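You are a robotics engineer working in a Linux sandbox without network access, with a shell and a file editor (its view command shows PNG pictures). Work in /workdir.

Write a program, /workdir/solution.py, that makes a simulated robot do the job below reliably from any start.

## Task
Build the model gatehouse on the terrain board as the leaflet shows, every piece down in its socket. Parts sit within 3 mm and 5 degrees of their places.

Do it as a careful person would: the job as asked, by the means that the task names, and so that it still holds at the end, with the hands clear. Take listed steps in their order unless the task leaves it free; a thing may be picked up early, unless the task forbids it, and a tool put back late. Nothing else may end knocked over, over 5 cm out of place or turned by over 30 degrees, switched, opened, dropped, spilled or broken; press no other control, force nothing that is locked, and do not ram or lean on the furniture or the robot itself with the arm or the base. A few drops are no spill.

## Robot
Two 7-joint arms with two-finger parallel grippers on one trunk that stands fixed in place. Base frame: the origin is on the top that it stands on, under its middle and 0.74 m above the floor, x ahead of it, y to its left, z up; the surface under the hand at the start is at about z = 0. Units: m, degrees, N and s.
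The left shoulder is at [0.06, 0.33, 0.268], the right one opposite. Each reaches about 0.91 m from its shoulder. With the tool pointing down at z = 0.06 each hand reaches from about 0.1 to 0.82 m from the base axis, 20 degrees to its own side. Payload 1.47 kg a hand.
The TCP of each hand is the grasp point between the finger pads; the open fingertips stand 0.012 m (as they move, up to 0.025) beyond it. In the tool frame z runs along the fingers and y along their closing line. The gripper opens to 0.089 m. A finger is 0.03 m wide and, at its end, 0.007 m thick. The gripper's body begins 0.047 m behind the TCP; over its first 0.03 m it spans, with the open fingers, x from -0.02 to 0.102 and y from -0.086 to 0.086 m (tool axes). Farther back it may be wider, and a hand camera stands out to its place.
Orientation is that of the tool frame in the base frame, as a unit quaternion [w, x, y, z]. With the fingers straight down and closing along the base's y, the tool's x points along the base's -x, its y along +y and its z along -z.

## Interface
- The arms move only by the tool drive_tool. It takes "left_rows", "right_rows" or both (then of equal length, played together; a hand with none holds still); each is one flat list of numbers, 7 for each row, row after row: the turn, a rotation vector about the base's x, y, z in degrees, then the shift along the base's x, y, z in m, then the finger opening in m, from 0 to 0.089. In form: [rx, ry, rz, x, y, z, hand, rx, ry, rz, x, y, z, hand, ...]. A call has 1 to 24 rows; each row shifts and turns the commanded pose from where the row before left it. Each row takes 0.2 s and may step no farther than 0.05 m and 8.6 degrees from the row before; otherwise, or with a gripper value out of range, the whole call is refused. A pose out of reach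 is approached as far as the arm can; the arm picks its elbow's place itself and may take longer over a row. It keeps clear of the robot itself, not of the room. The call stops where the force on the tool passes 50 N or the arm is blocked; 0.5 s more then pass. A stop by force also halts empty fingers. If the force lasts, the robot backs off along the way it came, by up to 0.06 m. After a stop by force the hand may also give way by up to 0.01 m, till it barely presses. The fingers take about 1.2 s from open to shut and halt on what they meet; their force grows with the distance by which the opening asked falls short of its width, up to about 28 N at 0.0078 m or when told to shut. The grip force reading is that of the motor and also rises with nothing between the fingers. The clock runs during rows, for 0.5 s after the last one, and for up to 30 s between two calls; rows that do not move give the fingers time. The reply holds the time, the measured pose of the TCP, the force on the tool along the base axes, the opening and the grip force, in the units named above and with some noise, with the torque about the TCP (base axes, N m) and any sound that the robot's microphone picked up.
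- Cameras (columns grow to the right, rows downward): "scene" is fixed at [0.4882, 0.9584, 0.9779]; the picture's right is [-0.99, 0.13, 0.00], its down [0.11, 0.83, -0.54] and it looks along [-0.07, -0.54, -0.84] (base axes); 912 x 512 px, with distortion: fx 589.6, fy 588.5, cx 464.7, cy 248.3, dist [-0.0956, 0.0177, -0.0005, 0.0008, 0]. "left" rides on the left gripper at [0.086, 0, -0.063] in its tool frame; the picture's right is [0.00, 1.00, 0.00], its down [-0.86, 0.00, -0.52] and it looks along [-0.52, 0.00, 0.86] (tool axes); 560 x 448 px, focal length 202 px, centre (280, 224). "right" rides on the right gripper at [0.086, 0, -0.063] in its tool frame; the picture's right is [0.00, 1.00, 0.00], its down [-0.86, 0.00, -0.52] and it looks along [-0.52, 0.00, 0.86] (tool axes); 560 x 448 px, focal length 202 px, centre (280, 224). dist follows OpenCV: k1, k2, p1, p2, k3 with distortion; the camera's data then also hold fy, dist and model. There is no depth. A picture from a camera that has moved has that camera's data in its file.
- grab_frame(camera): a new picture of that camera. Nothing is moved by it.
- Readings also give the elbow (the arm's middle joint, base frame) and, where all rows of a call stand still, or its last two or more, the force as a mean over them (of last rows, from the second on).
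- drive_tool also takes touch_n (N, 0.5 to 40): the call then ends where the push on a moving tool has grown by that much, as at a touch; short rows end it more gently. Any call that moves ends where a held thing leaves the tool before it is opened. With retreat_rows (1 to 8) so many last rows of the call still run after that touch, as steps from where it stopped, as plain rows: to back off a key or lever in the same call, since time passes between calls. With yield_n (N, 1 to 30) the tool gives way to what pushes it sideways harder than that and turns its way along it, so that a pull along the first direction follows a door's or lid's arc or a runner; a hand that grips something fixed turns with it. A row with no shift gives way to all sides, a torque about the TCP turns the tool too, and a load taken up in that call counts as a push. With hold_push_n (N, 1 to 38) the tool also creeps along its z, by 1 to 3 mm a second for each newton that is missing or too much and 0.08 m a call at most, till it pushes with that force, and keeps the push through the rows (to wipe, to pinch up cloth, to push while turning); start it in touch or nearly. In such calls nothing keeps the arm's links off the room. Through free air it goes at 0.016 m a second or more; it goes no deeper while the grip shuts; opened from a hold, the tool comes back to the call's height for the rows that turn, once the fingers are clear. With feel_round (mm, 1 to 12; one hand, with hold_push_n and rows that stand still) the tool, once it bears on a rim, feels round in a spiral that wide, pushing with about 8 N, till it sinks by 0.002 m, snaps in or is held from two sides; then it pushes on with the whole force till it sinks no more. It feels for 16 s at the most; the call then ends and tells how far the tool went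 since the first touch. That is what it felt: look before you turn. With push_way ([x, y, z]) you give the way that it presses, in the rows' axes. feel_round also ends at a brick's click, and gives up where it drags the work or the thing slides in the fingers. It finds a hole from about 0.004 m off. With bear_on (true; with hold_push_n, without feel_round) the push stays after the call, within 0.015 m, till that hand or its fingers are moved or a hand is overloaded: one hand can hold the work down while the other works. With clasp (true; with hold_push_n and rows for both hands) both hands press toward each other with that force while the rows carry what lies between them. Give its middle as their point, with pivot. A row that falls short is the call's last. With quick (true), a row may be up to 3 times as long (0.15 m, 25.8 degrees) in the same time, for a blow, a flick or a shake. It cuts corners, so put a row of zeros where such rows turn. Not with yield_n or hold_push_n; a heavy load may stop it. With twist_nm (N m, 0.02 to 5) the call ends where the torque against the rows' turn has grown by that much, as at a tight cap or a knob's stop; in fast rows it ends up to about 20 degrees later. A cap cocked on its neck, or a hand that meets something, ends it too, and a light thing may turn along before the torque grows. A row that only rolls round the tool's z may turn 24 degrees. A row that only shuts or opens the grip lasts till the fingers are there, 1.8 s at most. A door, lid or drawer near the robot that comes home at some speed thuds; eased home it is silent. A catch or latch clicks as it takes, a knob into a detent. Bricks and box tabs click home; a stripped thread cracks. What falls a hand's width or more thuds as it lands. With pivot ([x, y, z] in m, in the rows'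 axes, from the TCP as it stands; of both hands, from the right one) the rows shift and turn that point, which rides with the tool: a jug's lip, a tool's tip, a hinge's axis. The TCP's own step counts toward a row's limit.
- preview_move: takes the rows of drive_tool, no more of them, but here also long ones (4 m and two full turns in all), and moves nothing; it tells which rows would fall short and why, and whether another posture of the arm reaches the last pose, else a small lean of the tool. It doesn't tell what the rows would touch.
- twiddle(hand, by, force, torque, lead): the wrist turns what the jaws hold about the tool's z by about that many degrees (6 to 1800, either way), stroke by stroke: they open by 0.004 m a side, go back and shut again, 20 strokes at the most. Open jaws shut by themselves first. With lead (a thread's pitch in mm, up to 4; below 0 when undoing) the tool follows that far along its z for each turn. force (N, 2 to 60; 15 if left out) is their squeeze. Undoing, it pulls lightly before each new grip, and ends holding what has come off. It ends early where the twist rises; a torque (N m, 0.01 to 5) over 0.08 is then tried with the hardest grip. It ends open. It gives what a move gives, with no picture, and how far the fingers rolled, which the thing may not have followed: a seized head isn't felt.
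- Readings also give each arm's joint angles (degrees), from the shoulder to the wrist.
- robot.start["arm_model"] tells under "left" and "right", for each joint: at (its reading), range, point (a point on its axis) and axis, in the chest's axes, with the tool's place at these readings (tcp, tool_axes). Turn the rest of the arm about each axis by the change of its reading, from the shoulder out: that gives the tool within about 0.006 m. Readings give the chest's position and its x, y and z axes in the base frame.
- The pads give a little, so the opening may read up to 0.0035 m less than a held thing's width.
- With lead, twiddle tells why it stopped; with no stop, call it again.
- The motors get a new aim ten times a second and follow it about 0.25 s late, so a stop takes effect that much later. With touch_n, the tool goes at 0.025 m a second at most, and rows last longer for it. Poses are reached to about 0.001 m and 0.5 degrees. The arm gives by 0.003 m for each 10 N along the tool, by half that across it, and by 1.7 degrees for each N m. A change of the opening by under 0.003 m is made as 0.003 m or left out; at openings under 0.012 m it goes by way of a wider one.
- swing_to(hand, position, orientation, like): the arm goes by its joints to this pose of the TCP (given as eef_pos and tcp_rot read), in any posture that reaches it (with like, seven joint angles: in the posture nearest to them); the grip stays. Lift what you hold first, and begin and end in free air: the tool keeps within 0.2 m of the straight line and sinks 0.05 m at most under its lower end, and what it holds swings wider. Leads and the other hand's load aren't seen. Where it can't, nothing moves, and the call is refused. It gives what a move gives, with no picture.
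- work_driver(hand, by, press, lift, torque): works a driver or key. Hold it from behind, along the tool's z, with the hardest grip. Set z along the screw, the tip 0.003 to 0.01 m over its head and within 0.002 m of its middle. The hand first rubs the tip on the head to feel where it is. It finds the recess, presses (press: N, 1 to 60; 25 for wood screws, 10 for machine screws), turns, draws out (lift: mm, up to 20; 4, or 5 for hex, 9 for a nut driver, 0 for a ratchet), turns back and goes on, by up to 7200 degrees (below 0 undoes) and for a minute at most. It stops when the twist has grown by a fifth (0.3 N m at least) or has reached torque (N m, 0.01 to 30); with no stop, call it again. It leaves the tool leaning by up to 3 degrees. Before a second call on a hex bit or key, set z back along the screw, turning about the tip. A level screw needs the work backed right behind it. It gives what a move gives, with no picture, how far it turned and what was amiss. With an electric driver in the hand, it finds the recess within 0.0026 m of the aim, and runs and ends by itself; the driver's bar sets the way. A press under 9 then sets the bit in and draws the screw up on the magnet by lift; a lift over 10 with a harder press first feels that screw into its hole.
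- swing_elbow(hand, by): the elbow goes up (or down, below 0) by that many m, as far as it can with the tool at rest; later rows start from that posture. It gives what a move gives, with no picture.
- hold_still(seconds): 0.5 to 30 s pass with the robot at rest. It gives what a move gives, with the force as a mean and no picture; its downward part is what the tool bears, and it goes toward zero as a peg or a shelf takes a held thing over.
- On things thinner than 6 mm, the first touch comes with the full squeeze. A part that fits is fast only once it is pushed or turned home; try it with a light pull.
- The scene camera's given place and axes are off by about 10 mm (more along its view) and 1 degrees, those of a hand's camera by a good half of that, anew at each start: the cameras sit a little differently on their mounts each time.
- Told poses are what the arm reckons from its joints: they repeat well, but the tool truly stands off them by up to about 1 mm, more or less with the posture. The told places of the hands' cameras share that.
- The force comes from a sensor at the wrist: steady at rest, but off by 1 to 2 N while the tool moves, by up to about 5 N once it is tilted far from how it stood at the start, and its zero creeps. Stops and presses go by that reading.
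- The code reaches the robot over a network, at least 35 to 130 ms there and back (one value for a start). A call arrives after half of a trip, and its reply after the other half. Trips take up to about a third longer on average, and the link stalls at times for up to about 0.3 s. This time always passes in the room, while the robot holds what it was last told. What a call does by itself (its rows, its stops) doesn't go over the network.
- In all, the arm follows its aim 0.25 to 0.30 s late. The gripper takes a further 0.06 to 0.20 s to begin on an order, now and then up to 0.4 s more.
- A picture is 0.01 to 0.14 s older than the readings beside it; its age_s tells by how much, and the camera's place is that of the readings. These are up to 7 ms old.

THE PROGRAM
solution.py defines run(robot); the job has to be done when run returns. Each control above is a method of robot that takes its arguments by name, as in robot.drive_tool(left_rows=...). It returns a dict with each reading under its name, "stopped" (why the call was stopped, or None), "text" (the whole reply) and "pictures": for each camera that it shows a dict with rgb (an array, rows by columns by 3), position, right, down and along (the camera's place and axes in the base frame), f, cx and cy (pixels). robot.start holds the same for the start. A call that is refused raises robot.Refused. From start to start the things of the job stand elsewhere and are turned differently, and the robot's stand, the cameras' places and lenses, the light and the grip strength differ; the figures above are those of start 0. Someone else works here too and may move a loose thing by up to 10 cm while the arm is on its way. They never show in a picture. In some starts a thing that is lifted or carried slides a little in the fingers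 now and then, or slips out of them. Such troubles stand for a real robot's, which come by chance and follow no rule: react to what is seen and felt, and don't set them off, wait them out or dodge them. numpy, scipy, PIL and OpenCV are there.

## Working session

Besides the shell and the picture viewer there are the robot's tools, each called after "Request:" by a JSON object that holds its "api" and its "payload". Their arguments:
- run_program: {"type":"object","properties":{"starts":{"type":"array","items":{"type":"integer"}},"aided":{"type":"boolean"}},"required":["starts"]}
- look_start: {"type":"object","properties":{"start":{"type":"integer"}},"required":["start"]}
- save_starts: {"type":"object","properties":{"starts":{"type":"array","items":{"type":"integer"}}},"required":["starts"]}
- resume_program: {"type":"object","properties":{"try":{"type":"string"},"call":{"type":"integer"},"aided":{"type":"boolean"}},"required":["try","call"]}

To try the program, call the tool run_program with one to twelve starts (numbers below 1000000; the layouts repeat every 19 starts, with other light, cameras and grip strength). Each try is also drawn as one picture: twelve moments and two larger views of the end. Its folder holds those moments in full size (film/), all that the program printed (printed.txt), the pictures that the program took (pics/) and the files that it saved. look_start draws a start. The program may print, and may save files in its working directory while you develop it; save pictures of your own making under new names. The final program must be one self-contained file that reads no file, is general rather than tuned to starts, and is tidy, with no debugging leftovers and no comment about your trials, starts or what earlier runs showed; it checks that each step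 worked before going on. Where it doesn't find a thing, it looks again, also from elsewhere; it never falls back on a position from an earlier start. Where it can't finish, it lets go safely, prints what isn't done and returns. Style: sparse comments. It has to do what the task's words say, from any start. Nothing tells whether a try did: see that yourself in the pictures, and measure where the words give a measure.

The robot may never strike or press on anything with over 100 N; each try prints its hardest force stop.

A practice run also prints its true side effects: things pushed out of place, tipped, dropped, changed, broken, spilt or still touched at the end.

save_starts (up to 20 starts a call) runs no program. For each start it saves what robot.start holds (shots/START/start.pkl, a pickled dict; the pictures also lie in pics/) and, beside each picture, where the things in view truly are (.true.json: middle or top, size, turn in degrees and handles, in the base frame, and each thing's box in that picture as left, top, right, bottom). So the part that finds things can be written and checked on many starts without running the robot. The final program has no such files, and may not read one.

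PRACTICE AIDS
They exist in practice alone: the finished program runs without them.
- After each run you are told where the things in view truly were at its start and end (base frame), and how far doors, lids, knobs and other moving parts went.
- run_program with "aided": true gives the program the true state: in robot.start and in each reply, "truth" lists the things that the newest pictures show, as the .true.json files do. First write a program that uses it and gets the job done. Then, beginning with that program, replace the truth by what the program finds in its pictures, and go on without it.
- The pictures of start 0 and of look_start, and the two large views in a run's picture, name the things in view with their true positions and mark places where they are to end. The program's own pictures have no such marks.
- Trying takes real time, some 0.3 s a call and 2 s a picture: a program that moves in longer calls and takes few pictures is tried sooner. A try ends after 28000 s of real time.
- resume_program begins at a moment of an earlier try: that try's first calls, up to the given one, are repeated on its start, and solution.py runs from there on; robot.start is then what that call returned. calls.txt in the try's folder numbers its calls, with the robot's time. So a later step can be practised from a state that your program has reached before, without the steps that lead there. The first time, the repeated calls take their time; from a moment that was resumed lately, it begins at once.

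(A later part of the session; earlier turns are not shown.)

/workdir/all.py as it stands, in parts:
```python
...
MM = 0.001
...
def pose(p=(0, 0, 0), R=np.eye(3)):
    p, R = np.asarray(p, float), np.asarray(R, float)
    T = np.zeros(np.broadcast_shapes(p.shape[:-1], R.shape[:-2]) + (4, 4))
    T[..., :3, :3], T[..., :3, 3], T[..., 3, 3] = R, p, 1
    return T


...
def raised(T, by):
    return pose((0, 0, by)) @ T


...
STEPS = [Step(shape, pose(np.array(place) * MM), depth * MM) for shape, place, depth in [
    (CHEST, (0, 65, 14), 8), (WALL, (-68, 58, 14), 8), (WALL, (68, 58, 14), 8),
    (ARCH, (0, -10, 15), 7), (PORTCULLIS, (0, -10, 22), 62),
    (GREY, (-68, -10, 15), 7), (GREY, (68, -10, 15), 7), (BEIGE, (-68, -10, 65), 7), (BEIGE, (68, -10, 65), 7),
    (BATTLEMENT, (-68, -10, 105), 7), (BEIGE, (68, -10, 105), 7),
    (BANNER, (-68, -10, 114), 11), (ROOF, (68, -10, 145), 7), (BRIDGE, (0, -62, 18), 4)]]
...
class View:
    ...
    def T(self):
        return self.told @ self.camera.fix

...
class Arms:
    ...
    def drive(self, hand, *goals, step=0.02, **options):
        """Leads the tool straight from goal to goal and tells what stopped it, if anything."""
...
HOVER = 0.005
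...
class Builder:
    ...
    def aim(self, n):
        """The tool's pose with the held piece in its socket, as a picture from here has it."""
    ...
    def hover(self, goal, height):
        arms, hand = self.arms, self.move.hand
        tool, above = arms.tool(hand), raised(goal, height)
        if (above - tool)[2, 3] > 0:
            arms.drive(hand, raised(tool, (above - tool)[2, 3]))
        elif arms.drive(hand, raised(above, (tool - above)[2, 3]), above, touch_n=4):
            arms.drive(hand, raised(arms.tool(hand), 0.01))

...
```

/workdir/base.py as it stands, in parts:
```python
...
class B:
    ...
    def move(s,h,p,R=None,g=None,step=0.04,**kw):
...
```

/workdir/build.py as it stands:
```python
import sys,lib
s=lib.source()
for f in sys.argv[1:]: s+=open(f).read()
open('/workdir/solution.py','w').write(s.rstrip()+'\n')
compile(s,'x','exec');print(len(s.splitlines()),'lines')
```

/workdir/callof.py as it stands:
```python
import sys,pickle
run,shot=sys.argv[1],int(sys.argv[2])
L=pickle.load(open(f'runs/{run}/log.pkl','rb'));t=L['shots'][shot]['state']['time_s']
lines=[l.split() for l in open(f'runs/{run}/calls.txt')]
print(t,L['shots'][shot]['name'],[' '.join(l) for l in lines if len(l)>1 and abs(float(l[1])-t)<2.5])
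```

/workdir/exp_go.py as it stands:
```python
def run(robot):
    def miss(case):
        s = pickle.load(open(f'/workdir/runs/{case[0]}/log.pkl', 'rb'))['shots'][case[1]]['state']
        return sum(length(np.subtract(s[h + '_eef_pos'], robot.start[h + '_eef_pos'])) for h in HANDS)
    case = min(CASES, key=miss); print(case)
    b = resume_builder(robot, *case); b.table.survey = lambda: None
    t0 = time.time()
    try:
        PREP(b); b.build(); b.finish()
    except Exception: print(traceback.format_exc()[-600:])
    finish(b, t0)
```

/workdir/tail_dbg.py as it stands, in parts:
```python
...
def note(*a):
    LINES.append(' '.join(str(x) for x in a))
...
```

```bash
cd /workdir && cat src/e_motion.py src/f_survey.py | head -520
```

```text
# ---------------------------------------------------------------- moving

MARGIN = 0.016
LEVERS = np.array([0.6, 0.6, 0.4, 0.55, 0.3, 0.3, 0.13])
FOLDED = np.radians([[-20, 0, 115, 0, 85], [10, 0, 95, 0, 75]])


class Refusal(Trouble):
    """The robot would not make a move."""


class Dropped(Trouble):
    def __init__(self, piece):
        super().__init__(f'the {piece.shape.name} slipped out of the fingers')
        self.piece = piece


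def shortest_path(nodes, clear):
    """The postures that lead from the first to the second by clear steps, or None."""
    cost, checked = cdist(nodes * LEVERS, nodes * LEVERS) + 0.05, set()
    for _ in range(600):
        before, path = dijkstra(cost, indices=1, return_predecessors=True)[1], [0]
        if before[0] < 0:
            return None
        while path[-1] != 1:
            path.append(before[path[-1]])
        for i, j in zip(path, path[1:]):
            if (i, j) not in checked and not clear(nodes[i], nodes[j]):
                cost[i, j] = cost[j, i] = 0
                break
            checked.add((i, j))
        else:
            return nodes[path[1:]]


class Arms:
    """Moves the two arms, one at a time, and knows what they hold."""

    def __init__(self, robot):
        self.robot, self.state = robot, robot.start
        self.cameras = {hand: Camera() for hand in HANDS}
        self.asked = dict.fromkeys(HANDS, WIDE_OPEN)
        self.held = dict.fromkeys(HANDS)
        self.grasped, self.knocks = 0.0, 0
        self.aimed = {hand: self.tool(hand) for hand in HANDS}
        self.trails = {hand: [self.joints(hand)] for hand in HANDS}
        self.random = np.random.default_rng(0)

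    def tool(self, hand):
        return pose(self.state[hand + '_eef_pos'], Rotation.from_quat(np.roll(self.state[hand + '_tcp_rot'], -1)).as_matrix())

    def joints(self, hand):
        return np.radians(self.state[hand + '_joint angles']) * JOINT_SIGN[hand]

    def opening(self, hand):
        return np.array(self.state[hand + '_grip_width'])

    def force(self, hand):
        return np.array(self.state[hand + '_contact_force'])

    def loaded_gripper(self, hand):
        solid = gripper(self.opening(hand))
        return solid + self.held[hand].bounds if self.held[hand] else solid

    def body(self, hand, q=None):
        frames = link_frames(hand, self.joints(hand) if q is None else q)
        return Solid.join([STANDS[hand], *link_solids(hand, frames), self.loaded_gripper(hand).at(frames[-1])])

    def view(self, hand, picture=None):
        picture = picture or self.robot.grab_frame(camera=hand)['pictures'][hand]
        camera, own = self.cameras[hand], PALM + fingers(self.opening(hand))
        robot = Solid.join([MAST, self.body(OTHER[hand]), STANDS[hand], *link_solids(hand, link_frames(hand, self.joints(hand))[:2])])
        return View(picture, camera, self.tool(hand), own.grown(camera.slack), robot)

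    def call(self, control, **arguments):
        try:
            self.state = getattr(self.robot, control)(**arguments)
        except self.robot.Refused as refusal:
            raise Refusal(f'the robot refused a move ({refusal})') from None
        stopped = self.state['stopped'] or ''
        for hand, held in self.held.items():
            if held and ('left the tool' in stopped or self.opening(hand) < 0.4 * self.grasped):
                self.held[hand] = None
                raise Dropped(Thing(held.shape, self.tool(hand) @ held.T))
        if 'force' in stopped and 'touch_n' not in arguments:
            self.knocks += 1
            if self.knocks > 3:
                raise Stuck('the arm keeps meeting something')
        return stopped

    def pause(self):
        self.call('hold_still', seconds=0.5)

    def grip(self, hand, opening):
        self.asked[hand] = float(opening)
        self.call('drive_tool', **{hand + '_rows': [0.0] * 6 + [self.asked[hand]]})

    def feel_round(self, hand):
        self.call('drive_tool', **{hand + '_rows': [0.0] * 7}, hold_push_n=6, feel_round=3, push_way=[0, 0, -1])
        self.aimed[hand] = self.tool(hand)

    def lead(self, hand, goals, step, options):
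        start = self.aimed[hand]
        if np.greater(apart(start, self.tool(hand)), (2 * MM, 1.5 * DEG)).any():
            start = self.tool(hand)
        rows = []
        for here, goal in zip((start, *goals), goals):
            turn, shift = np.degrees(turn_between(here, goal)), goal[:3, 3] - here[:3, 3]
            count = int(max(length(shift) / step, length(turn) / 5)) + 1
            rows += [[*map(float, turn / count), *map(float, shift / count), self.asked[hand]]] * count
        for k in range(0, len(rows), 24):
            if stopped := self.call('drive_tool', **{hand + '_rows': sum(rows[k:k + 24], [])}, **options):
                break
        self.aimed[hand] = self.tool(hand) if stopped else between(goals[-1], self.tool(hand), 0.3)
        return stopped

    def drive(self, hand, *goals, step=0.02, **options):
        """Leads the tool straight from goal to goal and tells what stopped it, if anything."""
        stopped = self.lead(hand, goals, step, options)
        tool = self.tool(hand)
        if not stopped and apart(tool, goals[-1])[0] > 0.01:
            # The robot halts near its own shoulder, but gets by a little farther out.
            out = pose(4 * MM * outward(hand, tool))
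            stopped = self.lead(hand, (out @ tool, out @ between(tool, goals[-1], 0.5), goals[-1]), step, options)
        return stopped

    def gaps(self, hand, q, world):
        frames = link_frames(hand, q)
        tool = self.loaded_gripper(hand).at(frames[-1])
        return np.minimum(arm_gap(hand, frames, tool, world) - 0.004, tool.gap(world))

    def route(self, hand, goal, world, allowed=np.isfinite):
        """Postures between which the joints can go straight to the goal, with the tool at allowed points."""
        ends = np.array([self.joints(hand), goal])
        tools, end_gaps = link_frames(hand, ends)[-1], self.gaps(hand, ends, world)

        def clear(a, b):
            q = np.linspace(a, b, int(np.abs(b - a) @ LEVERS / 0.02) + 2)
            eased = end_gaps - MM + 0.05 * np.abs(q[:, None] - ends) @ LEVERS
            return allowed(link_frames(hand, q)[-1][:, :3, 3]).all() and all(
                (self.gaps(hand, q[k::4], world) >= np.minimum(eased[k::4].min(1), MARGIN)).all()
                for k in (2, 0, 1, 3) if k < len(q))

        if clear(*ends):
            return ends[1:]
        nodes = []
        for way in (UP, UP + outward(hand, tools) / 2):
            q = ends
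            for height in (0.03, 0.06, 0.1, 0.16, 0.24):
                q, _ = follow(hand, q, pose(height * way) @ tools)
                nodes += list(q)
        nodes += [np.r_[a, folded, b] for a in ends[:, 0] for b in ends[:, 6] for folded in FOLDED]
        nodes += self.trails[hand][-12:]
        for count in (90, 500):
            pairs, share = self.random.choice(nodes, (2, count)), self.random.random((count, 1))
            spread = self.random.normal(0, 0.3, (count, 7))
            tried = np.vstack([nodes, pairs[0] * share + pairs[1] * (1 - share) + spread, *(ends[:, None] + spread[90:] * 0.6)])
            tried = np.vstack([ends, tried[within_limits(tried) & (self.gaps(hand, tried, world) > MARGIN)]])
            if (path := shortest_path(tried, clear)) is not None:
                return path
        raise Trouble('there is no clear way')

    def swing(self, hand, start, goal):
        tools = link_frames(hand, np.linspace(start, goal, 9))[-1]
        way = tools[:, :3, 3]
        bowed = length(way - np.linspace(way[0], way[-1], 9)).max() > 0.08 or way[:, 2].min() < way[[0, -1], 2].min() - 0.02
        stride = np.abs(goal - start).max()
        if not bowed and stride < 120 * DEG:
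            with suppress(Refusal):
                stopped = self.call('swing_to', hand=hand, position=way[-1].tolist(),
                                    orientation=np.roll(Rotation.from_matrix(tools[-1, :3, :3]).as_quat(), 1).tolist(),
                                    like=(np.degrees(goal) * JOINT_SIGN[hand]).tolist())
                self.aimed[hand] = between(tools[-1], self.tool(hand), 0.3)
                off = np.subtract(link_frames(hand, goal), link_frames(hand, self.joints(hand)))[:, :3, 3]
                if stopped or length(off).max() > 0.04:
                    raise Trouble('the arm did not get where it should')
                return
        if stride > 15 * DEG:
            self.swing(hand, start, (start + goal) / 2)
            self.swing(hand, (start + goal) / 2, goal)
        elif self.drive(hand, *tools[2::2]) or apart(self.tool(hand), tools[-1])[0] > 0.04:
            raise Trouble('the hand did not get where it should')

    def go(self, hand, route):
        for q in route:
            self.swing(hand, self.joints(hand), q)
            self.trails[hand].append(q)


# ---------------------------------------------------------------- finding things

AIM = unit(np.array([-0.28, 0, 0.96]))
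CELL = 0.01
TABLE = grid(np.arange(-0.8, 1.4, CELL), np.arange(-1.3, 1.3, CELL))
LEAFLET_HEIGHT, LOOSE_HEIGHT = 0.275, 0.09
DOUBTFUL, SURE, LIKELIER = 0.45, 0.58, 0.05
RADII = (0.05, 0.14, 0.25, 0.45, 0.8)
REST_PLACES = [(0.3, 0, 0.17), (0.3, 0, 0.07), (0.3, 0, 0.3), (0.37, 0, 0.1)]  # From the shoulder, the best first.


def layer(height):
    """The table and all up to that height over it, with room left for the shoulders."""
    boxes = box(4, 4, -0.5, min(height, 0.15), None)
    if height > 0.15:
        boxes += pierced(box(4, 4, 0, height, None), [(0.34, 0.34, *SHOULDER[hand][:2]) for hand in HANDS])
    return Solid.boxes(*(np.array([b[k:k + 3] for b in boxes]) for k in (0, 3)))


def find_board(views):
    cells = TABLE + BOARD_TOP * MM * UP
    green = ndimage.uniform_filter(on_plane(views, cells, lambda view: view.like('green'), reach=2)[0], 23)
    for cell in peaks(green, 25, 0.08, 3):
        for view in best_views(views, cells[cell], count=3):
            T = search(BOARD, spun(np.eye(4), TABLE[cell], step=4 * DEG), patch(0.056, 0.007), [view])[0][1]
            board = settle(Thing(BOARD, T), [view], (), (0.7, 0.7, 4, 8, 8, 8))
            if min(evidence(board, [view])) > 0.45:
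                return Thing(BOARD, raised(level(board.T), -board.T[2, 3]))


def find_leaflet(views, board):
    """It stands somewhere behind the board and faces it."""
    starts = [board.T @ pose((x, 0.36, 0), rot(2, yaw * DEG)) @ LEAFLET_LEAN
              for x in (-0.15, 0, 0.15) for yaw in range(-30, 31, 3)]
    points = apply(board.T @ pose((0, 0.36, 0)) @ LEAFLET_LEAN, LEAFLET.inner * [1.4, 1, 1])
    views = sorted(views, key=lambda view: -view.shows(points).mean())[:4]
    T = search(LEAFLET, starts, patch(0.09, 0.009), views)[0][1]
    leaflet = settle(Thing(LEAFLET, T), views, (), (0, 0, 4, 10, 10, 0), (8, 5, 3, 2))
    return leaflet if evidence(leaflet, views)[1] > 0.45 else None


def find_top(views, things):
    """The table's top: the rectangle that holds the most wood, as a pose and its half sides."""
    wood, weight = on_plane(views, TABLE, lambda view: view.like('wood'), things, reach=1.5)
    worth = np.where(weight > 0, np.where(wood > 0.7, 1, -0.6), -0.05)
    steps = np.arange(-1.5, 1.5, CELL)
    middle, best = TABLE[worth > 0].mean(0), (-np.inf,)
    for T in pose(middle, rot(2, np.arange(90) * DEG)):
        cells = (apply(T, grid(steps, steps)) - TABLE[0, 0]) / CELL
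        turned = ndimage.map_coordinates(worth, (cells[..., 0], cells[..., 1]), order=0, cval=-1)
        spans = [(len(steps) // 2 - 30, len(steps) // 2 + 30)] * 2
        for axis in (0, 1) * 2:
            run = np.r_[0, np.moveaxis(turned, axis, 0)[:, slice(*spans[1 - axis])].sum(1).cumsum()]
            end = np.argmax(run - np.minimum.accumulate(run))
            spans[axis] = np.argmin(run[:end + 1]), end
        if run[end] - run[spans[1][0]] > best[0]:
            ends = steps[0] + (np.array(spans) - 0.5) * CELL
            best = run[end] - run[spans[1][0]], T @ pose((*ends.mean(1), 0)), np.ptp(ends, axis=1) / 2
    return best[1:]


def sighting(view, board):
    """The view, some points of the board and the pixels at which they show."""
    if view.shows(apply(board.T, BOARD.inner)).mean() < 0.5 or length(view.T[:3, 3] - board.middle) > 0.55:
        return None
    starts = [board.T]
    if view.camera.slack > MM:
        starts = [raised(board.T, z * MM) @ pose(R=rot(2, a * DEG)) for a in (-3, 0, 3) for z in (-14, -7, 0, 7, 14)]
        starts = [T for _, T in search(BOARD, starts, patch(0.04, 0.004), [view])[:3]]
    fits = [settle(Thing(BOARD, T), [view], (), (2, 2, 3, 10, 10, 10), (8, 5, 3, 2, 1.5, 1.5)) for T in starts]
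    seen = max(fits, key=lambda fit: evidence(fit, [view])[0])
    if evidence(seen, [view])[0] > 0.68:
        points = visible_edges(view, seen, limit=150)[0]
        return view, apply(inverse(seen.T), points), view.project(points)


def calibrate(sightings, board):
    """Finds how each hand camera sits on its mount, and the board with it."""
    cameras = list(dict.fromkeys(view.camera for view, *_ in sightings))
    spread = np.r_[np.array([0.1, 0.1, 5, 20, 20, 1]), np.tile([1, 1, 1, 8, 8, 8], len(cameras))]
    spread *= np.tile([DEG] * 3 + [MM] * 3, len(cameras) + 1)

    def misfit(x):
        T, *fixes = map(twist, (x * spread).reshape(-1, 6))
        for camera, fix in zip(cameras, fixes):
            camera.fix = fix
        return np.hstack([x] + [(view.project(apply(board.T @ T, p)) - uv).ravel() / 2 for view, p, uv in sightings])

    x = least_squares(misfit, np.zeros(len(spread)), loss='soft_l1').x
    misfit(x)
    for camera in cameras:
        camera.slack = MM
    return Thing(BOARD, board.T @ twist((x * spread)[:6]))


def merit(thing, views, others):
    edge, colour = evidence(thing, views, others)
    return edge * np.sqrt(colour)


def heat_map(views, ground, cells, measure, heights, things):
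    heat = np.zeros(cells.shape)
    heat[cells] = on_plane(views, ground[cells] + np.outer(heights, UP)[:, None], measure, things, reach=0.6)[0].mean(0)
    return heat


def guesses(shape, rests, views, ground, cells, things, count):
    """Where on these cells of the ground a thing of this shape may rest, each with its merit."""
    height = 2 * min(apply(rest, shape.middle)[2] for rest in rests)
    heat = heat_map(views, ground, cells, lambda view: view.clutter * LIKENESS[shape.body_colours].max(0)[view.codes],
                    np.multiply([0.2, 0.5, 0.8], height), things)
    offsets = patch(max(0.024, 0.5 * shape.size[:2].max()), 0.003)
    for cell in peaks(ndimage.gaussian_filter(heat, shape.size[:2].min() / CELL / 4), 5, 0.12, count):
        near = best_views(views, ground[cell] + height / 2 * UP, things, 3)
        for rest in rests if near else ():
            starts = spun(rest, ground[cell], 2 * np.pi / (len(shape.turns) if abs(rest[2, 2]) > 0.99 else 1))
            for _, T in search(shape, starts, offsets, near)[:2]:
                fit = settle(Thing(shape, T), near, things)
                yield merit(fit, near, things), fit


def tumbled(guess, views, things):
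    """Poses near a guess, at any height and slant, each with its merit."""
    shape, middle, random = guess.shape, pose(guess.shape.middle), np.random.default_rng(0)
    starts = pose(guess.middle, Rotation.random(2000 // len(shape.turns), random).as_matrix()) @ inverse(middle)
    found = search(shape, starts, cube(0.016, 0.008), views)
    for keep, angle, step in ((40, 7 * DEG, 0.004), (15, 3 * DEG, 0.002)):
        wobbles = middle @ pose(R=Rotation.from_rotvec(random.normal(0, angle, (12, 3))).as_matrix()) @ inverse(middle)
        found = search(shape, np.vstack([T @ wobbles for _, T in found[:keep]]), cube(2 * step, step), views)
    for _, T in search(shape, [guess.T], cube(0.012, 0.002), views) + found[:30:3]:
        fit = settle(settle(Thing(shape, T), views, things, (8, 8, 8, 5, 5, 5)), views, things, (4, 4, 4, 3, 3, 3))
        worth = merit(fit, views, things)
        yield worth, fit
        if flat := laid_down(fit):
            flat = settle(flat, views, things)
            yield max(merit(flat, views, things), worth * (fit.middle[2] < flat.middle[2])) + LIKELIER, flat


def right_way_round(thing, views, things):
    """Turned over in its place, a thing can look much alike; gives the pose that fits best."""
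    shape, middle = thing.shape, pose(thing.shape.middle)
    starts = thing.T @ middle @ pose(R=[np.eye(3), *(rot(axis, np.pi) for axis in range(3))]) @ inverse(middle)
    fits = [settle(Thing(shape, T), views, things) for _, T in search(shape, starts, patch(0.015, 0.0015), views)]
    return max([thing, *(fit for fit in fits if can_rest(fit, things))], key=lambda fit: merit(fit, views, things))


def laid_down(thing):
    """The thing flat on the table or on the board, if it nearly lies so."""
    shape, pivot = thing.shape, pose(thing.middle)
    up = max((thing.T[:3, :3] @ (rest @ turn)[2, :3] for rest in shape.rests for turn in shape.turns), key=lambda up: up[2])
    T = pivot @ pose(R=Rotation.align_vectors([UP], [up])[0].as_matrix()) @ inverse(pivot) @ thing.T
    sink = min(apply(T, shape.corners)[:, 2].min() - [0, BOARD_TOP * MM], key=abs)
    if up[2] > np.cos(6 * DEG) and abs(sink) < 3.5 * MM:
        return Thing(shape, raised(T, -sink))


def clearance(thing, others):
    near = [other.shape.solid.at(other.T) for other in others if thing.bounds.gap(other.bounds) < 0.01]
    return thing.shape.solid.at(thing.T).gap(Solid.join(near))[0] if near else 0.01


def overlaps(thing, others):
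    return clearance(thing, others) < -4 * MM


def can_rest(thing, others):
    """Whether it touches the table or another thing without reaching into them."""
    return abs(min(apply(thing.T, thing.shape.corners)[:, 2].min(), clearance(thing, others))) < 3.5 * MM


def beside(things, distance):
    """The cells of the table that lie within a distance of the things."""
    near = np.zeros(TABLE.shape[:2], bool)
    for thing in things:
        near |= outside(apply(inverse(thing.T), TABLE + thing.middle[2] * UP) - thing.shape.middle, thing.shape.size / 2) < distance
    return near


def sort_out(wanted, views, cells, things):
    """The upright things of the wanted shapes that the views show."""
    wanted, found = list(wanted), []
    for floor in (0.55, 0.45, 0.4):
        options = [guess for shape in dict.fromkeys(wanted) for guess in guesses(
            shape, shape.rests[:1], views, TABLE, cells & ~beside(found, 0.008), things + found, 3 + 2 * wanted.count(shape))]
        for worth, thing in sorted(options, key=lambda guess: -guess[0]):
            if worth > floor and thing.shape in wanted and not overlaps(thing, things + found):
                wanted.remove(thing.shape)
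                found.append(thing)
    return found


class Table:
    """What is known of the table, and the looks that find it out."""

    def __init__(self, arms):
        self.arms, self.active, self.rests = arms, None, {}
        self.views = [arms.view(hand, arms.robot.start['pictures'].get(hand)) for hand in HANDS]
        self.board = self.leaflet = self.top = self.half_sides = None
        self.loose, self.lost, self.placed, self.walls, self.unknown, self.bad_tools = [], [], {}, [], [], []
        self.unseen_height = 0

    def things(self, but=()):
        return [t for t in (self.board, self.leaflet, *self.placed.values(), *self.loose) if t and t not in but]

    def room(self, but=(), unseen_height=None):
        """All but the arms. What has not just been seen may stand anywhere, up to some height."""
        solids = [layer(self.unseen_height if unseen_height is None else unseen_height), MAST, *self.walls, *self.unknown]
        solids += [thing.bounds for thing in self.things(but)]
        return Solid.join(solids + [LEAFLET_STAND.at(self.leaflet.T)] if self.leaflet else solids)

    def hides(self, point, eyes, but=(), skip=0.008):
        """For each eye, whether a thing stands between it and the point."""
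        ways = unit(eyes - point)[:, None] * np.arange(skip, 0.14, 0.008)[:, None]
        return Solid(pose(point + ways), 0.0).gap(Solid.join([thing.bounds for thing in self.things(but)]), 0.002) < 0

    def other_arm(self, hand):
        """The other arm once it has made way, with the berth that the robot gives it."""
        other = OTHER[hand]
        body = self.arms.body(other, self.rests.get(other) if self.active == other else None)
        return body.grown(np.where(body.frames[0, :, 2, 3] > 0.24, OTHER_BERTH, OWN_BERTH))

    def world(self, hand):
        return self.room() + self.other_arm(hand)

    def find_walls(self, doubt):
        """Shuts off all beyond the top, except at the front where one would sit, and the shelf's height at the back."""
        self.top, self.half_sides = find_top(self.views, [self.leaflet] if self.leaflet else [])
        self.walls = []
        for k in range(4):
            side = self.top @ pose(R=rot(2, k * np.pi / 2))
            shoulders = apply(inverse(side), np.array(list(SHOULDER.values())))[:, 0].max() + 0.148
            edge = side @ pose((max(self.half_sides[k % 2] - doubt, shoulders), 0, 0))
            backward = side[:3, 0] @ self.board.T[:3, 1] if self.board else 0
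            if backward > -0.7:
                self.walls.append(Solid.boxes((0, -3, -2), (1, 3, 2)).at(edge))
            if backward > 0.7:
                self.walls.append(Solid.boxes((-1.5, -3, 0), (1.5, 3, 1)).at(edge @ pose((0, 0, 0.66), rot(1, 25 * DEG))))

    def choose_rests(self):
        """For each arm a posture in which it is out of the other one's way."""
        turns = pose(R=rot(2, np.arange(-165, 166, 15) * DEG))
        places = np.vstack([turns @ pose(place, rot(2, np.pi) @ TOOL_DOWN) for place in REST_PLACES])
        rank = np.arange(len(places)) // len(turns)
        for hand in HANDS:
            tools = pose(SHOULDER[hand]) @ places
            q, spots = np.array([min(postures(hand, T), key=strain) for T in tools]), tools[:, :3, 3] * [1, 1, 0]
            world = self.room() + STANDS[OTHER[hand]]
            away = np.minimum(length(spots - self.board.middle), length(spots - SHOULDER[OTHER[hand]] * [1, 1, 0]) - 0.25)
            worth = np.minimum(away, 0.55) - 0.06 * np.abs(q[:, 0]) - 0.025 * rank + 40 * self.arms.gaps(hand, q, world)
            for self.rests[hand] in q[np.argsort(-worth)]:
                with suppress(Trouble):
                    self.arms.route(hand, self.rests[hand], world)
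                    break

    def inset(self, points):
        """How far within the top's edge the points lie."""
        return -outside(apply(inverse(self.top), points)[..., :2], self.half_sides)

    def route(self, hand, q):
        """A clear way to a posture. What the hand holds stays over the table if it can."""
        arms, world = self.arms, self.world(hand)
        if arms.held[hand]:
            ends = self.inset(link_frames(hand, np.array([arms.joints(hand), q]))[-1][:, :3, 3])
            with suppress(Trouble):
                return arms.route(hand, q, world, lambda points: self.inset(points) > min(*ends, 0.13) - 0.01)
        with suppress(Trouble):
            return arms.route(hand, q, world)
        return arms.route(hand, q, self.room() + self.other_arm(hand).grown(-OWN_BERTH))

    def make_way(self):
        hand = self.active
        if hand in self.rests:
            self.arms.go(hand, self.route(hand, self.rests[hand]))
        self.active = None

    def go(self, hand, q):
        if self.active != hand:
            self.make_way()
            self.active = hand
        self.arms.go(hand, self.route(hand, q))

    def look(self, point, distance, hands=HANDS, earlier=(), way=-UP):
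        """A view of the point, about along a way but unlike the earlier views; None if no hand gets there."""
        yaws, tilts = (a.ravel() for a in np.meshgrid(np.arange(0, 360, 30) * DEG, np.arange(-30, 61, 15) * DEG))
        R = rot(2, yaws) @ rot(1, tilts) @ TOOL_DOWN
        tools = pose(point - R @ (CAMERA + AIM * distance), R)
        cost = 2 * np.arccos(R @ AIM @ way) ** 2 + 0.5 * tilts ** 2
        if self.placed:
            cost += 1.5 * self.hides(point, point - R @ AIM, skip=0.045)
        for view in earlier:
            cost += 2 * np.exp(-(length(R @ AIM - unit(point - view.T[:3, 3])) / 0.3) ** 2)
            cost += 0.7 * np.maximum(R[:, :, 1] @ view.T[:3, 0], 0) ** 2
        sight = Solid.rod(CAMERA + AIM * 0.04, CAMERA + AIM * max(distance - 0.14, 0.05), 0.015).at(tools)
        options = []
        for hand in hands:
            world = self.world(hand)
            clear = (gripper(self.arms.opening(hand)).at(tools).gap(world) > MARGIN) & (sight.gap(world + STANDS[hand]) > 0)
            found = [np.zeros((0, 8))]
            for k in np.flatnonzero(clear):
                q = postures(hand, tools[k])
                total = cost[k] + strain(q) + 0.5 * length((q - self.arms.joints(hand)) * LEVERS) + 0.7 * (hand != self.active)
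                found.append(np.column_stack([total, q])[np.argsort(total)[:6:2]])
            found = np.vstack(found)
            options += [(row[0], hand, row[1:]) for row in found[self.arms.gaps(hand, found[:, 1:], world) > MARGIN]]
        for _, hand, q in sorted(options, key=lambda option: option[0])[:12:3]:
            try:
                self.go(hand, q)
            except Trouble:
                continue
            return self.picture(hand)

    def picture(self, hand):
        self.arms.pause()
        return self.arms.view(hand)

    def look_round(self, hand):
        arms = self.arms
        arms.drive(hand, raised(arms.tool(hand), max(0.37 - arms.tool(hand)[2, 3], 0.01)), step=0.03)
        q = arms.joints(hand)
        for turn in np.array([120, 0, -120]) * np.copysign(DEG, q[6]):
            try:
                arms.go(hand, self.route(hand, np.r_[q[:6], turn]))
                self.views.append(self.picture(hand))
            except Trouble:
                continue

    def take_bearings(self):
        for hand in HANDS:
            self.look_round(hand)
        self.unseen_height = LEAFLET_HEIGHT
        spots = list(grid(np.arange(0.3, 0.7, 0.3), np.arange(-0.6, 0.7, 0.3)).reshape(-1, 3))
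```

```bash
cd /workdir && for d in runs/03[3-6]_*; do if [ -f $d/notes.txt ]; then echo "$d $(grep -c '' $d/notes.txt) $(grep 'STEP 13' $d/notes.txt | head -1)"; fi; done; ls runs | awk -F_ '{print $1}' | uniq -c | tail -12
```

```text
runs/033_start38 447 STEP 13 bridge t=815 left cost 2.9 at [0.59, 0.23, 0.01] grasp [0.0, -20.0, 33.8] z [0.0, 0.0, -1.0] final True
runs/033_start45 547 STEP 13 bridge t=914 right cost 7.2 at [0.81, -0.55, 0.01] grasp [5.8, -0.0, 27.1] z [0.5, -0.0, -0.87] final False
runs/033_start48 403 STEP 13 bridge t=842 right cost 6.6 at [0.29, -0.32, 0.01] grasp [-0.0, 1.7, 33.0] z [0.0, 0.26, -0.97] final False
runs/033_start49 418 STEP 13 bridge t=828 right cost 3.0 at [0.63, -0.24, 0.01] grasp [-0.0, 1.7, 37.0] z [0.0, 0.26, -0.97] final True
runs/033_start54 393 STEP 13 bridge t=736 right cost 4.8 at [0.11, -0.07, 0.01] grasp [0.0, 20.0, 33.8] z [0.0, 0.0, -1.0] final True
runs/033_start56 440 STEP 13 bridge t=951 right cost 3.4 at [0.26, -0.34, 0.01] grasp [-0.0, -2.3, 37.0] z [0.0, 0.26, -0.97] final True
runs/034_start39 579 STEP 13 bridge t=1066 left cost 3.5 at [0.12, 0.03, 0.01] grasp [0.0, -20.0, 33.8] z [0.0, 0.0, -1.0] final True
runs/034_start40 385 STEP 13 bridge t=738 left cost 5.8 at [0.49, 0.38, 0.01] grasp [-0.0, -2.3, 37.0] z [0.0, 0.26, -0.97] final True
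runs/034_start41 430 STEP 13 bridge t=741 left cost 3.5 at [0.21, -0.17, 0.01] grasp [0.0, -20.0, 33.8] z [0.0, 0.0, -1.0] final True
runs/034_start42 392 STEP 13 bridge t=737 left cost 5.1 at [0.43, -0.23, 0.01] grasp [0.0, 2.3, 37.0] z [-0.0, -0.26, -0.97] final True
runs/034_start43 395 STEP 13 bridge t=764 left cost 7.7 at [0.44, 0.07, 0.01] grasp [0.0, 16.0, 33.8] z [0.0, 0.0, -1.0] final True
runs/034_start44 461 STEP 13 bridge t=786 right cost 2.8 at [0.48, -0.04, 0.01] grasp [0.0, -20.0, 33.8] z [0.0, 0.0, -1.0] final True
runs/035_start44 442 STEP 13 bridge t=826 right cost 2.9 at [0.48, -0.04, 0.01] grasp [0.0, 20.0, 33.8] z [0.0, 0.0, -1.0] final True
runs/035_start46 436 STEP 13 bridge t=806 right cost 4.8 at [0.14, -0.22, 0.01] grasp [-0.0, -16.1, 34.5] z [0.0, 0.5, -0.87] final True
runs/035_start47 450 STEP 13 bridge t=782 left cost 4.8 at [0.5, 0.2, 0.01] grasp [-0.0, 1.7, 37.0] z [0.0, 0.26, -0.97] final True
runs/035_start50 639 STEP 13 bridge t=1111 right cost 2.9 at [0.38, -0.24, 0.01] grasp [-0.0, -2.3, 37.0] z [0.0, 0.26, -0.97] final True
runs/035_start51 601 STEP 13 bridge t=778 right cost 3.1 at [0.25, -0.25, 0.01] grasp [-0.0, -2.3, 37.0] z [0.0, 0.26, -0.97] final True
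runs/035_start52 418 STEP 13 bridge t=721 left cost 4.9 at [0.5, 0.31, 0.01] grasp [-0.0, 1.7, 37.0] z [0.0, 0.26, -0.97] final True
runs/036_start50 394 STEP 13 bridge t=826 right cost 2.8 at [0.38, -0.24, 0.01] grasp [-0.0, -2.3, 37.0] z [0.0, 0.26, -0.97] final True
runs/036_start51 435 STEP 13 bridge t=890 right cost 3.1 at [0.25, -0.24, 0.01] grasp [-0.0, -2.3, 37.0] z [0.0, 0.26, -0.97] final True
runs/036_start53 565 STEP 13 bridge t=884 right cost 3.7 at [0.21, -0.13, 0.01] grasp [0.0, 20.0, 33.8] z [0.0, 0.0, -1.0] final True
runs/036_start55 417 STEP 13 bridge t=800 left cost 2.9 at [0.28, -0.21, 0.01] grasp [0.0, 20.0, 33.8] z [0.0, 0.0, -1.0] final True
runs/036_start57 566 STEP 13 bridge t=1023 left cost 2.9 at [0.58, 0.23, 0.01] grasp [0.0, -20.0, 33.8] z [0.0, 0.0, -1.0] final True
runs/036_start60 420 STEP 13 bridge t=846 left cost 3.0 at [0.21, -0.17, 0.01] grasp [0.0, -16.0, 33.8] z [0.0, 0.0, -1.0] final True
      1 028
      1 029
      6 030
      1 031
      1 032
      6 033
      6 034
      6 035
      6 036
      5 037
      5 038
      1 039
```

```bash
cd /workdir && sed -n 330,552p src/f_survey.py
```

```text
        self.unseen_height = LEAFLET_HEIGHT
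        spots = list(grid(np.arange(0.3, 0.7, 0.3), np.arange(-0.6, 0.7, 0.3)).reshape(-1, 3))
        while True:
            self.board = self.board or find_board(self.views)
            self.leaflet = self.board and find_leaflet(self.views, self.board)
            self.find_walls(0.015)
            if self.leaflet or not spots:
                break
            self.views += filter(None, [self.look(spots.pop(), 0.45)])
        if not self.leaflet:
            raise Stuck('the board and its leaflet were not found')
        self.unseen_height = LOOSE_HEIGHT
        self.choose_rests()

    def sight_board(self, hand):
        sightings, earlier = [], []
        for distance in (0.26, 0.22, 0.26, 0.22, 0.3, 0.3):
            view = len(sightings) < 4 and self.look(self.board.middle, distance, [hand], earlier)
            if view:
                earlier.append(view)
                sightings += filter(None, [sighting(view, self.board)])
        self.views += earlier
        return sightings

    def cover(self, wanted, hands, views):
        """Adds views until the wanted cells are seen twice from near by."""
        cells, wanted, new = TABLE + 0.025 * UP, wanted.copy(), list(views)
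        times = np.zeros(wanted.shape)
        while True:
            for view in new:
                near = length(cells - view.T[:3, 3]) < 0.43
                times[near] += view.shows(cells[near], [self.leaflet, *self.placed.values()])
            lack = wanted * np.maximum(2 - times, 0)
            urge = ndimage.gaussian_filter(lack, 7) * ndimage.binary_opening(lack, np.ones((3, 3)))
            if not urge.any():
                return views
            point = TABLE[np.unravel_index(urge.argmax(), urge.shape)]
            wanted &= length(TABLE - point) > 0.06
            new = list(filter(None, [self.look(point, 0.28, hands, best_views(views, point, count=2))]))
            views += new

    def open_top(self, inset):
        """The cells of the table's top on which something loose can stand."""
        cells = self.inset(TABLE) > inset
        fixed = Solid.join([MAST, *STANDS.values(), self.board.bounds, self.leaflet.bounds, LEAFLET_STAND.at(self.leaflet.T)])
        cells[cells] = Solid(pose(TABLE[cells] + 0.02 * UP)[:, None], 0.0).gap(fixed, inset + MM) > inset
        return cells

    def survey(self):
        self.take_bearings()
        sightings, self.active = [], HANDS[1]
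        for hand in HANDS:
            sightings += self.sight_board(hand)
            self.board = calibrate(sightings, self.board)
            self.find_walls(0.005)
            own = length(TABLE - SHOULDER[hand]) <= length(TABLE - SHOULDER[OTHER[hand]])
            self.cover(own & self.open_top(0.025) & (length(TABLE - self.board.middle) < 0.48), [hand], self.views)
        self.board = calibrate(list(filter(None, (sighting(view, self.board) for view in self.views))), self.board)
        self.leaflet = find_leaflet(self.views, self.board) or self.leaflet
        self.find_walls(0.005)
        self.take_stock()
        self.views.clear()

    def take_stock(self):
        cells = self.open_top(0.015) & (length(TABLE - self.board.middle) < 0.6)
        missing = [step.shape for step in STEPS if step.shape is not PORTCULLIS] + [BLOCK]
        for _ in range(3):
            found = sort_out(missing, self.views, cells & ~beside(self.loose, 0.008), self.things())
            self.loose += found
            for thing in found:
                if self.confirm(thing):
                    missing.remove(thing.shape)
                else:
                    self.loose.remove(thing)
            self.note_unknown()
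            if not missing:
                break
            for solid in sorted(self.unknown, key=lambda solid: length(solid.frames[0, 0, :3, 3] - self.board.middle))[:3]:
                point = solid.frames[0, 0, :3, 3]
                self.views += filter(None, [self.look(point, 0.22, earlier=best_views(self.views, point, count=2))])
        for block in [thing for thing in self.loose if thing.shape is BLOCK]:
            self.loose.append(Thing(PORTCULLIS, block.T @ IN_BLOCK))
        self.note_unknown()

    def confirm(self, thing):
        """Looks closer at a thing unless the views leave no doubt."""
        others = self.things([thing])
        near = best_views(self.views, thing.middle, others, 3)
        if len(near) > 1 and length(near[1].T[:3, 3] - thing.middle) < 0.45 and merit(thing, near, others) > 0.53:
            return True
        view = self.look(thing.middle, 0.2, earlier=near[:1])
        self.views += filter(None, [view])
        return not view or self.sees(thing, view)

    def note_unknown(self):
        """Marks what else stands on the table."""
        cells = self.open_top(0.05) & ~beside(self.loose, 0.02)
        heat = heat_map(self.views, TABLE, cells, lambda view: view.clutter, [0.005, 0.02], self.things())
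        labels, count = ndimage.label(ndimage.binary_opening(heat > 0.7, np.ones((3, 3))))
        self.unknown = []
        for k in range(count):
            middle, sides, angle = cv2.minAreaRect(TABLE[labels == k + 1][:, :2].astype(np.float32))
            self.unknown.append(Solid(pose((*middle, 0.025), rot(2, angle * DEG))[None], np.r_[np.add(sides, 0.02), 0.05] / 2))

    def sees(self, thing, view, floor=0.45):
        """Whether the view shows the thing about where it was; if so, its place is brought up to date."""
        others, pivot = self.things([thing]), pose(thing.middle)
        starts = pivot @ pose(R=rot(2, np.arange(-8, 9, 4) * DEG)) @ inverse(pivot) @ thing.T
        fits = [settle(Thing(thing.shape, T), [view], others)
                for T in (thing.T, search(thing.shape, starts, patch(0.009, 0.0015), [view])[0][1])]
        worth = [merit(fit, [view], others) for fit in fits]
        best = int(worth[1] > worth[0] + 0.04)
        if worth[best] > floor:
            thing.T = fits[best].T
        return worth[best] > floor

    def lose(self, thing):
        self.loose.remove(thing)
        self.lost.append(thing)

    def recheck(self, view, but=()):
        """The loose things that should show in the view and do not; they count as lost."""
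        near = [thing for thing in self.loose if thing not in but and length(thing.middle - view.T[:3, 3]) < 0.3
                and share_seen(view, thing, self.things([thing])) > 0.8]
        gone = [thing for thing in near if not self.sees(thing, view, 0.3)]
        for thing in gone:
            self.lose(thing)
        return gone

    def check_round(self, piece, view):
        """Makes sure that the piece and its neighbours are still where they were."""
        gone = self.recheck(view, [piece])
        if not self.sees(piece, view, 0.4):
            self.lose(piece)
            gone.append(piece)
        if gone:
            raise Trouble(f'the {gone[-1].shape.name} is not where it was')

    def see_model(self, view, point, others=()):
        """Brings the model's place up to date and gives what remains of its offset in this view."""
        model, pivot = [self.board, *self.placed.values()], pose(point)
        motion = align(model, [view], [*self.loose, *others], pivot, (0.4, 0.4, 2, 4, 4, 1.5), (8, 5, 3, 2, 1.5))
        seen = motion @ pivot
        flat = raised(level(seen), point[2] - seen[2, 3]) @ inverse(pivot)
        moved = evidence(Thing(BOARD, motion @ self.board.T), [view], [*self.things([self.board]), *others])[0] < 0.38
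        if moved:
            flat = (find_board([view]) or self.board).T @ inverse(self.board.T)
        for thing in model:
            thing.T = flat @ thing.T
        if moved:
            raise Trouble('the board does not show where it should')
        return motion @ inverse(flat)

    def tied(self, view, point):
        """The view, shifted so that it shows the model exactly at its known place."""
        view.told = inverse(self.see_model(view, point)) @ view.told
        return view

    def ground(self):
        return TABLE + beside([self.board], 0)[..., None] * BOARD_TOP * MM * UP

    def study(self, guess, views):
        """Looks at a guess from near by; gives the thing as it really lies, if it is there, and its merit."""
        shape, looks, near = guess.shape, [], []
        for _ in range(5):
            if len(near) < 3 and (view := self.look(guess.middle, 0.21, earlier=looks)):
                looks.append(view)
                self.recheck(view)
                near += [view] * int(share_seen(view, guess, self.things()) > 0.5)
        things = self.things()
        near += best_views(views, guess.middle, things, 3 - len(near))
        views += looks
        if len(near) < 2:
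            return 0, None
        cells = length(TABLE - guess.middle * [1, 1, 0]) < 0.05
        options = [(worth + LIKELIER, thing) for worth, thing in guesses(shape, shape.rests, near, self.ground(), cells, things, 1)
                   if can_rest(thing, things)]
        if max((worth for worth, _ in options), default=0) < 0.78:
            options += [(worth, thing) for worth, thing in tumbled(guess, near, things) if can_rest(thing, things)]
        worth, thing = max(options, key=lambda option: option[0], default=(0, None))
        return worth, thing and right_way_round(thing, near, things)

    def seek(self, lost, hints, radii):
        """Looks for a thing in widening circles round its last place, however it lies. A doubtful find is the last resort."""
        shape, distance, ground = lost.shape, length(TABLE - lost.middle * [1, 1, 0]), self.ground()
        top = (self.open_top(0) | beside([self.board], 0.01)) & ~beside(self.placed.values(), -0.005)
        views, hints, best = [], [lost, *(Thing(shape, T) for T in hints)], (DOUBTFUL, None)
        for radius in radii:
            known = len(views)
            for view in self.cover(top & (distance < radius) & ~beside(self.loose, -0.005), HANDS, views)[known:]:
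                self.recheck(view)
            things = self.things([self.board])
            cells = top & (distance < radius + 0.12) & ~beside(self.loose, -0.005)
            options = [option for option in guesses(shape, shape.rests, views, ground, cells, things, 6)
                       if not overlaps(option[1], things)]
            for hint in hints:
                if near := best_views(views, hint.middle, things, 3):
                    options += [option for option in tumbled(hint, near, things) if can_rest(option[1], self.things())]
            options = [(worth - self.doubt(guess, lost), guess) for worth, guess in options]
            for _ in range(2):
                worth, guess = max(options, key=lambda option: option[0], default=(0, None))
                if worth < 0.25:
                    break
                worth, thing = self.study(guess, views)
                best = max(best, (worth - self.doubt(guess, lost), thing), key=lambda option: option[0])
                if best[0] > SURE:
                    return best[1]
                options = [option for option in options if length(option[1].middle - guess.middle) > 0.03]
                hints = [hint for hint in hints if length(hint.middle - guess.middle) > 0.03]
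                top &= length(TABLE - guess.middle * [1, 1, 0]) > 0.02
        return best[1] if radii == RADII else None

    def doubt(self, find, lost):
        """A find has to fit all the better if it is far off, or where something else stood all along."""
        return 0.1 * (length((find.middle - lost.middle)[:2]) > 0.25) + 0.1 * bool(self.unknown_at(find.middle))

    def unknown_at(self, point):
        return [solid for solid in self.unknown if solid.gap(Solid(pose([point]), 0.0)) < 0]

    def regain(self, lost, thing):
        self.unknown = [solid for solid in self.unknown if solid not in self.unknown_at(thing.middle)]
        self.lost.remove(lost)
        self.loose.append(thing)
```

```bash
cd /workdir && for r in 036_start50 036_start55 036_start60 035_start46; do echo == $r; grep -B6 -A3 'STEP 13' runs/$r/notes.txt | head -12; done
```

```text
== 036_start50
  held kept [-0.2, -0.4, 0.8] [0.0, 0.4, 0.2] ev [0.86, 0.68] true-fit [0.5, 0.4, -0.3] zspan 1.0
  model moved [-0.1, -0.2, 0.0] 0.0 rest [0.0, -0.0, 0.3] [-0.2, -0.1, -0.0] ev 0.85
  drive [0.6, 0.1, 70.5] miss [-1.9, -0.1, -0.3] [0.0, 0.0, 0.0] F [-0.2, 0.1, 0.3] w 64.8 
  picture 110 right
  model moved [0.1, 0.2, 0.0] -0.0 rest [-0.0, 0.0, 0.1] [-0.3, -0.2, -0.0] ev 0.85
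  seated 12 True views 1 merit 0.71
STEP 13 bridge t=826 right cost 2.8 at [0.38, -0.24, 0.01] grasp [-0.0, -2.3, 37.0] z [0.0, 0.26, -0.97] final True
  picture 111 right
  sees bridge True [-1.1, 0.0, 0.0] 0.2 0.88
  drive [0.9, 1.1, -70.2] miss [-0.3, -0.1, 0.1] [-0.0, -0.1, -0.1] F [0.1, 0.3, 0.1] w 58.1 
== 036_start55
  held kept [-0.2, -0.2, -0.4] [0.1, 0.2, 0.0] ev [0.88, 0.95] true-fit [0.1, 0.4, -0.8] zspan 0.0
  model moved [-0.3, -0.6, -0.0] 0.0 rest [0.0, -0.0, -1.4] [0.2, 0.2, -0.0] ev 0.93
  drive [-0.4, 0.2, 70.5] miss [-0.0, -0.0, 0.6] [0.0, 0.0, 0.0] F [0.4, 0.1, 0.0] w 64.8 
  picture 111 left
  model moved [0.2, 0.4, -0.0] 0.0 rest [0.0, -0.0, -1.2] [0.0, 0.4, -0.0] ev 0.92
  seated 12 True views 1 merit 0.78
STEP 13 bridge t=800 left cost 2.9 at [0.28, -0.21, 0.01] grasp [0.0, 20.0, 33.8] z [0.0, 0.0, -1.0] final True
  picture 112 left
  sees bridge True [-0.6, -0.4, 0.0] 0.3 0.83
  drive [-0.8, -0.4, -80.0] miss [0.3, 0.3, 0.0] [0.0, 0.2, 0.2] F [0.3, 0.1, 0.1] w 58.0 
== 036_start60
  held kept [-0.1, 0.4, -0.2] [0.0, 0.0, 0.1] ev [0.91, 0.68] true-fit [1.1, -0.4, 0.1] zspan 0.0
  model moved [0.0, -0.0, 0.0] 0.0 rest [0.0, 0.0, 0.6] [0.0, -0.0, 0.0] ev 0.84
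  drive [10.8, -10.7, 77.7] miss [-0.2, -0.5, 0.5] [-0.0, -0.1, -0.0] F [0.0, 1.0, -0.4] w 64.7 
  picture 113 left
  model moved [0.0, 0.3, 0.0] -0.0 rest [-0.0, 0.0, 0.1] [0.1, 0.0, 0.0] ev 0.87
  seated 12 True views 1 merit 0.74
STEP 13 bridge t=846 left cost 3.0 at [0.21, -0.17, 0.01] grasp [0.0, -16.0, 33.8] z [0.0, 0.0, -1.0] final True
  picture 114 left
  sees bridge True [-0.0, -0.0, -0.0] 0.0 0.81
  drive [0.1, 0.6, -79.9] miss [-0.1, -0.0, 0.0] [-0.1, 0.2, -0.4] F [-0.1, 1.2, -0.1] w 58.1 
== 035_start46
  held kept [-0.3, -0.6, 1.0] [-0.2, 0.5, -0.0] ev [0.86, 0.79] true-fit [-0.1, 1.2, -0.8] zspan 0.0
  model moved [-0.4, -0.1, 0.0] 0.0 rest [-0.0, -0.0, -0.5] [-0.0, 0.2, 0.0] ev 0.84
  drive [0.3, 0.6, 70.5] miss [-0.2, -0.9, 0.2] [0.0, 0.0, 0.0] F [-0.1, 0.2, -0.3] w 64.8 
  picture 118 right
  model moved [1.1, -0.1, 0.0] 0.1 rest [0.0, 0.0, -1.1] [-0.1, 0.4, 0.0] ev 0.76
  seated 12 True views 1 merit 0.75
STEP 13 bridge t=806 right cost 4.8 at [0.14, -0.22, 0.01] grasp [-0.0, -16.1, 34.5] z [0.0, 0.5, -0.87] final True
  picture 119 right
  sees bridge True [0.1, -0.1, 0.0] 0.1 0.9
  drive [5.2, -0.8, -71.4] miss [-0.2, -0.4, 0.0] [-0.1, 0.1, -0.2] F [0.3, 0.0, -0.2] w 58.1 
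```

```bash
cd /workdir && export OMP_NUM_THREADS=1 && for a in "036_start50 110" "036_start55 111" "036_start60 113" "035_start46 118"; do python3 callof.py $a; done
cat > exp_cfg.py <<'EOF'

CASES=[('036_start50',110),('036_start55',111),('036_start60',113),('035_start46',118)]
def PREP(b):
    old = Builder.insert
    offs = {50:(0,-3),55:(0,3),60:(3,0),46:(-2,-2.2)}
    state = {'first': True}
    def insert(self, n):
        if not state['first']: return old(self, n)
        state['first'] = False
        arms, hand, depth = self.arms, self.move.hand, STEPS[n].depth
        seated = self.aim(n)
        for _ in range(2):
            self.hover(seated, depth + HOVER); seated = self.aim(n)
        off = offs[int(CASE[0][0].split('start')[1])]
        goal = pose(self.table.board.T[:3, :3] @ np.r_[off, 0] * MM) @ seated
        arms.drive(hand, raised(goal, depth + 3 * MM), raised(goal, -2 * MM), step=0.0015, touch_n=3)
        note('SABOTAGED', off)
    Builder.insert = insert
CASE=[None]
EOF
sed -i 's/case = min(CASES, key=miss); print(case)/case = min(CASES, key=miss); print(case); globals().get("CASE", [0])[0] = case/' exp_go.py
python3 build.py tail_dbg.py exp_head.py exp_cfg.py exp_go.py
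```

```text
826.3 right ['449 825.2 s drive_tool', '450 826.3 s hold_still', '451 826.4 s grab_frame']
799.5 left ['453 798.3 s drive_tool', '454 799.5 s hold_still', '455 799.7 s grab_frame']
845.8 left ['470 844.7 s drive_tool', '471 845.8 s hold_still', '472 845.9 s grab_frame']
806.4 right ['478 805.3 s drive_tool', '479 806.4 s hold_still', '480 806.5 s grab_frame']
2230 lines
```

Request:
{"api": "resume_program", "payload": {"try": "036_start50", "call": 450, "aided": true}}

```text
start 50: the program ran to its end; ended at 1047 s after 126 calls; force stops 0; side effects: none; picture: runs/040_start50/film.png
truly, at the start (base frame, m): grey tower storey middle [0.348, 0.223, 0.029], turned -161.0 degrees; grey tower storey middle [0.48, -0.168, 0.029], turned 22.0 degrees; beige tower storey middle [0.206, 0.416, 0.024], turned 164.0 degrees; beige tower storey middle [0.229, -0.426, 0.024], turned 48.0 degrees; beige tower storey middle [0.441, -0.44, 0.024], turned -17.0 degrees; battlement middle [0.504, -0.007, 0.015], turned -44.0 degrees; yellow banner middle [0.212, 0.348, 0.039], turned 173.0 degrees; red roof middle [0.557, -0.309, 0.029], turned -27.0 degrees; gate arch middle [0.303, 0.353, 0.035], turned 44.0 degrees; portcullis middle [0.136, 0.129, 0.044], turned -106.0 degrees; curtain wall middle [0.189, 0.23, 0.027], turned -97.0 degrees; curtain wall middle [0.352, -0.513, 0.027], turned -21.0 degrees; wooden bridge middle [0.384, -0.244, 0.009], turned -66.0 degrees; treasure chest middle [0.324, -0.342, 0.014], turned 87.0 degrees; terrain board middle [0.315, -0.05, 0.011], turned -90.0 degrees; gatehouse leaflet middle [0.686, -0.031, 0.133], turned -82.0 degrees
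truly, at the end (base frame, m): grey tower storey middle [0.305, -0.117, 0.044], turned -180.0 degrees; grey tower storey middle [0.305, 0.018, 0.044], turned -179.0 degrees; beige tower storey middle [0.305, -0.118, 0.129], turned 90.0 degrees; beige tower storey middle [0.304, -0.118, 0.089], turned -180.0 degrees; beige tower storey middle [0.305, 0.018, 0.089], turned 91.0 degrees; battlement middle [0.306, 0.018, 0.12], turned -179.0 degrees; yellow banner middle [0.305, 0.018, 0.153], turned 91.0 degrees; red roof middle [0.305, -0.117, 0.174], turned 0.0 degrees; gate arch middle [0.305, -0.05, 0.05], turned 91.0 degrees; portcullis middle [0.305, -0.05, 0.062], turned -89.0 degrees; curtain wall middle [0.373, -0.118, 0.041], turned 90.0 degrees; curtain wall middle [0.373, 0.018, 0.041], turned 90.0 degrees; wooden bridge middle [0.252, -0.05, 0.027], turned 90.0 degrees; treasure chest middle [0.38, -0.05, 0.028], turned 90.0 degrees
('036_start50', 110)
rim hits 0 feels 1 slides 1 placed 14 views 32 calls 96 time 1046.8 real 247 cpu 37 MB 212
```

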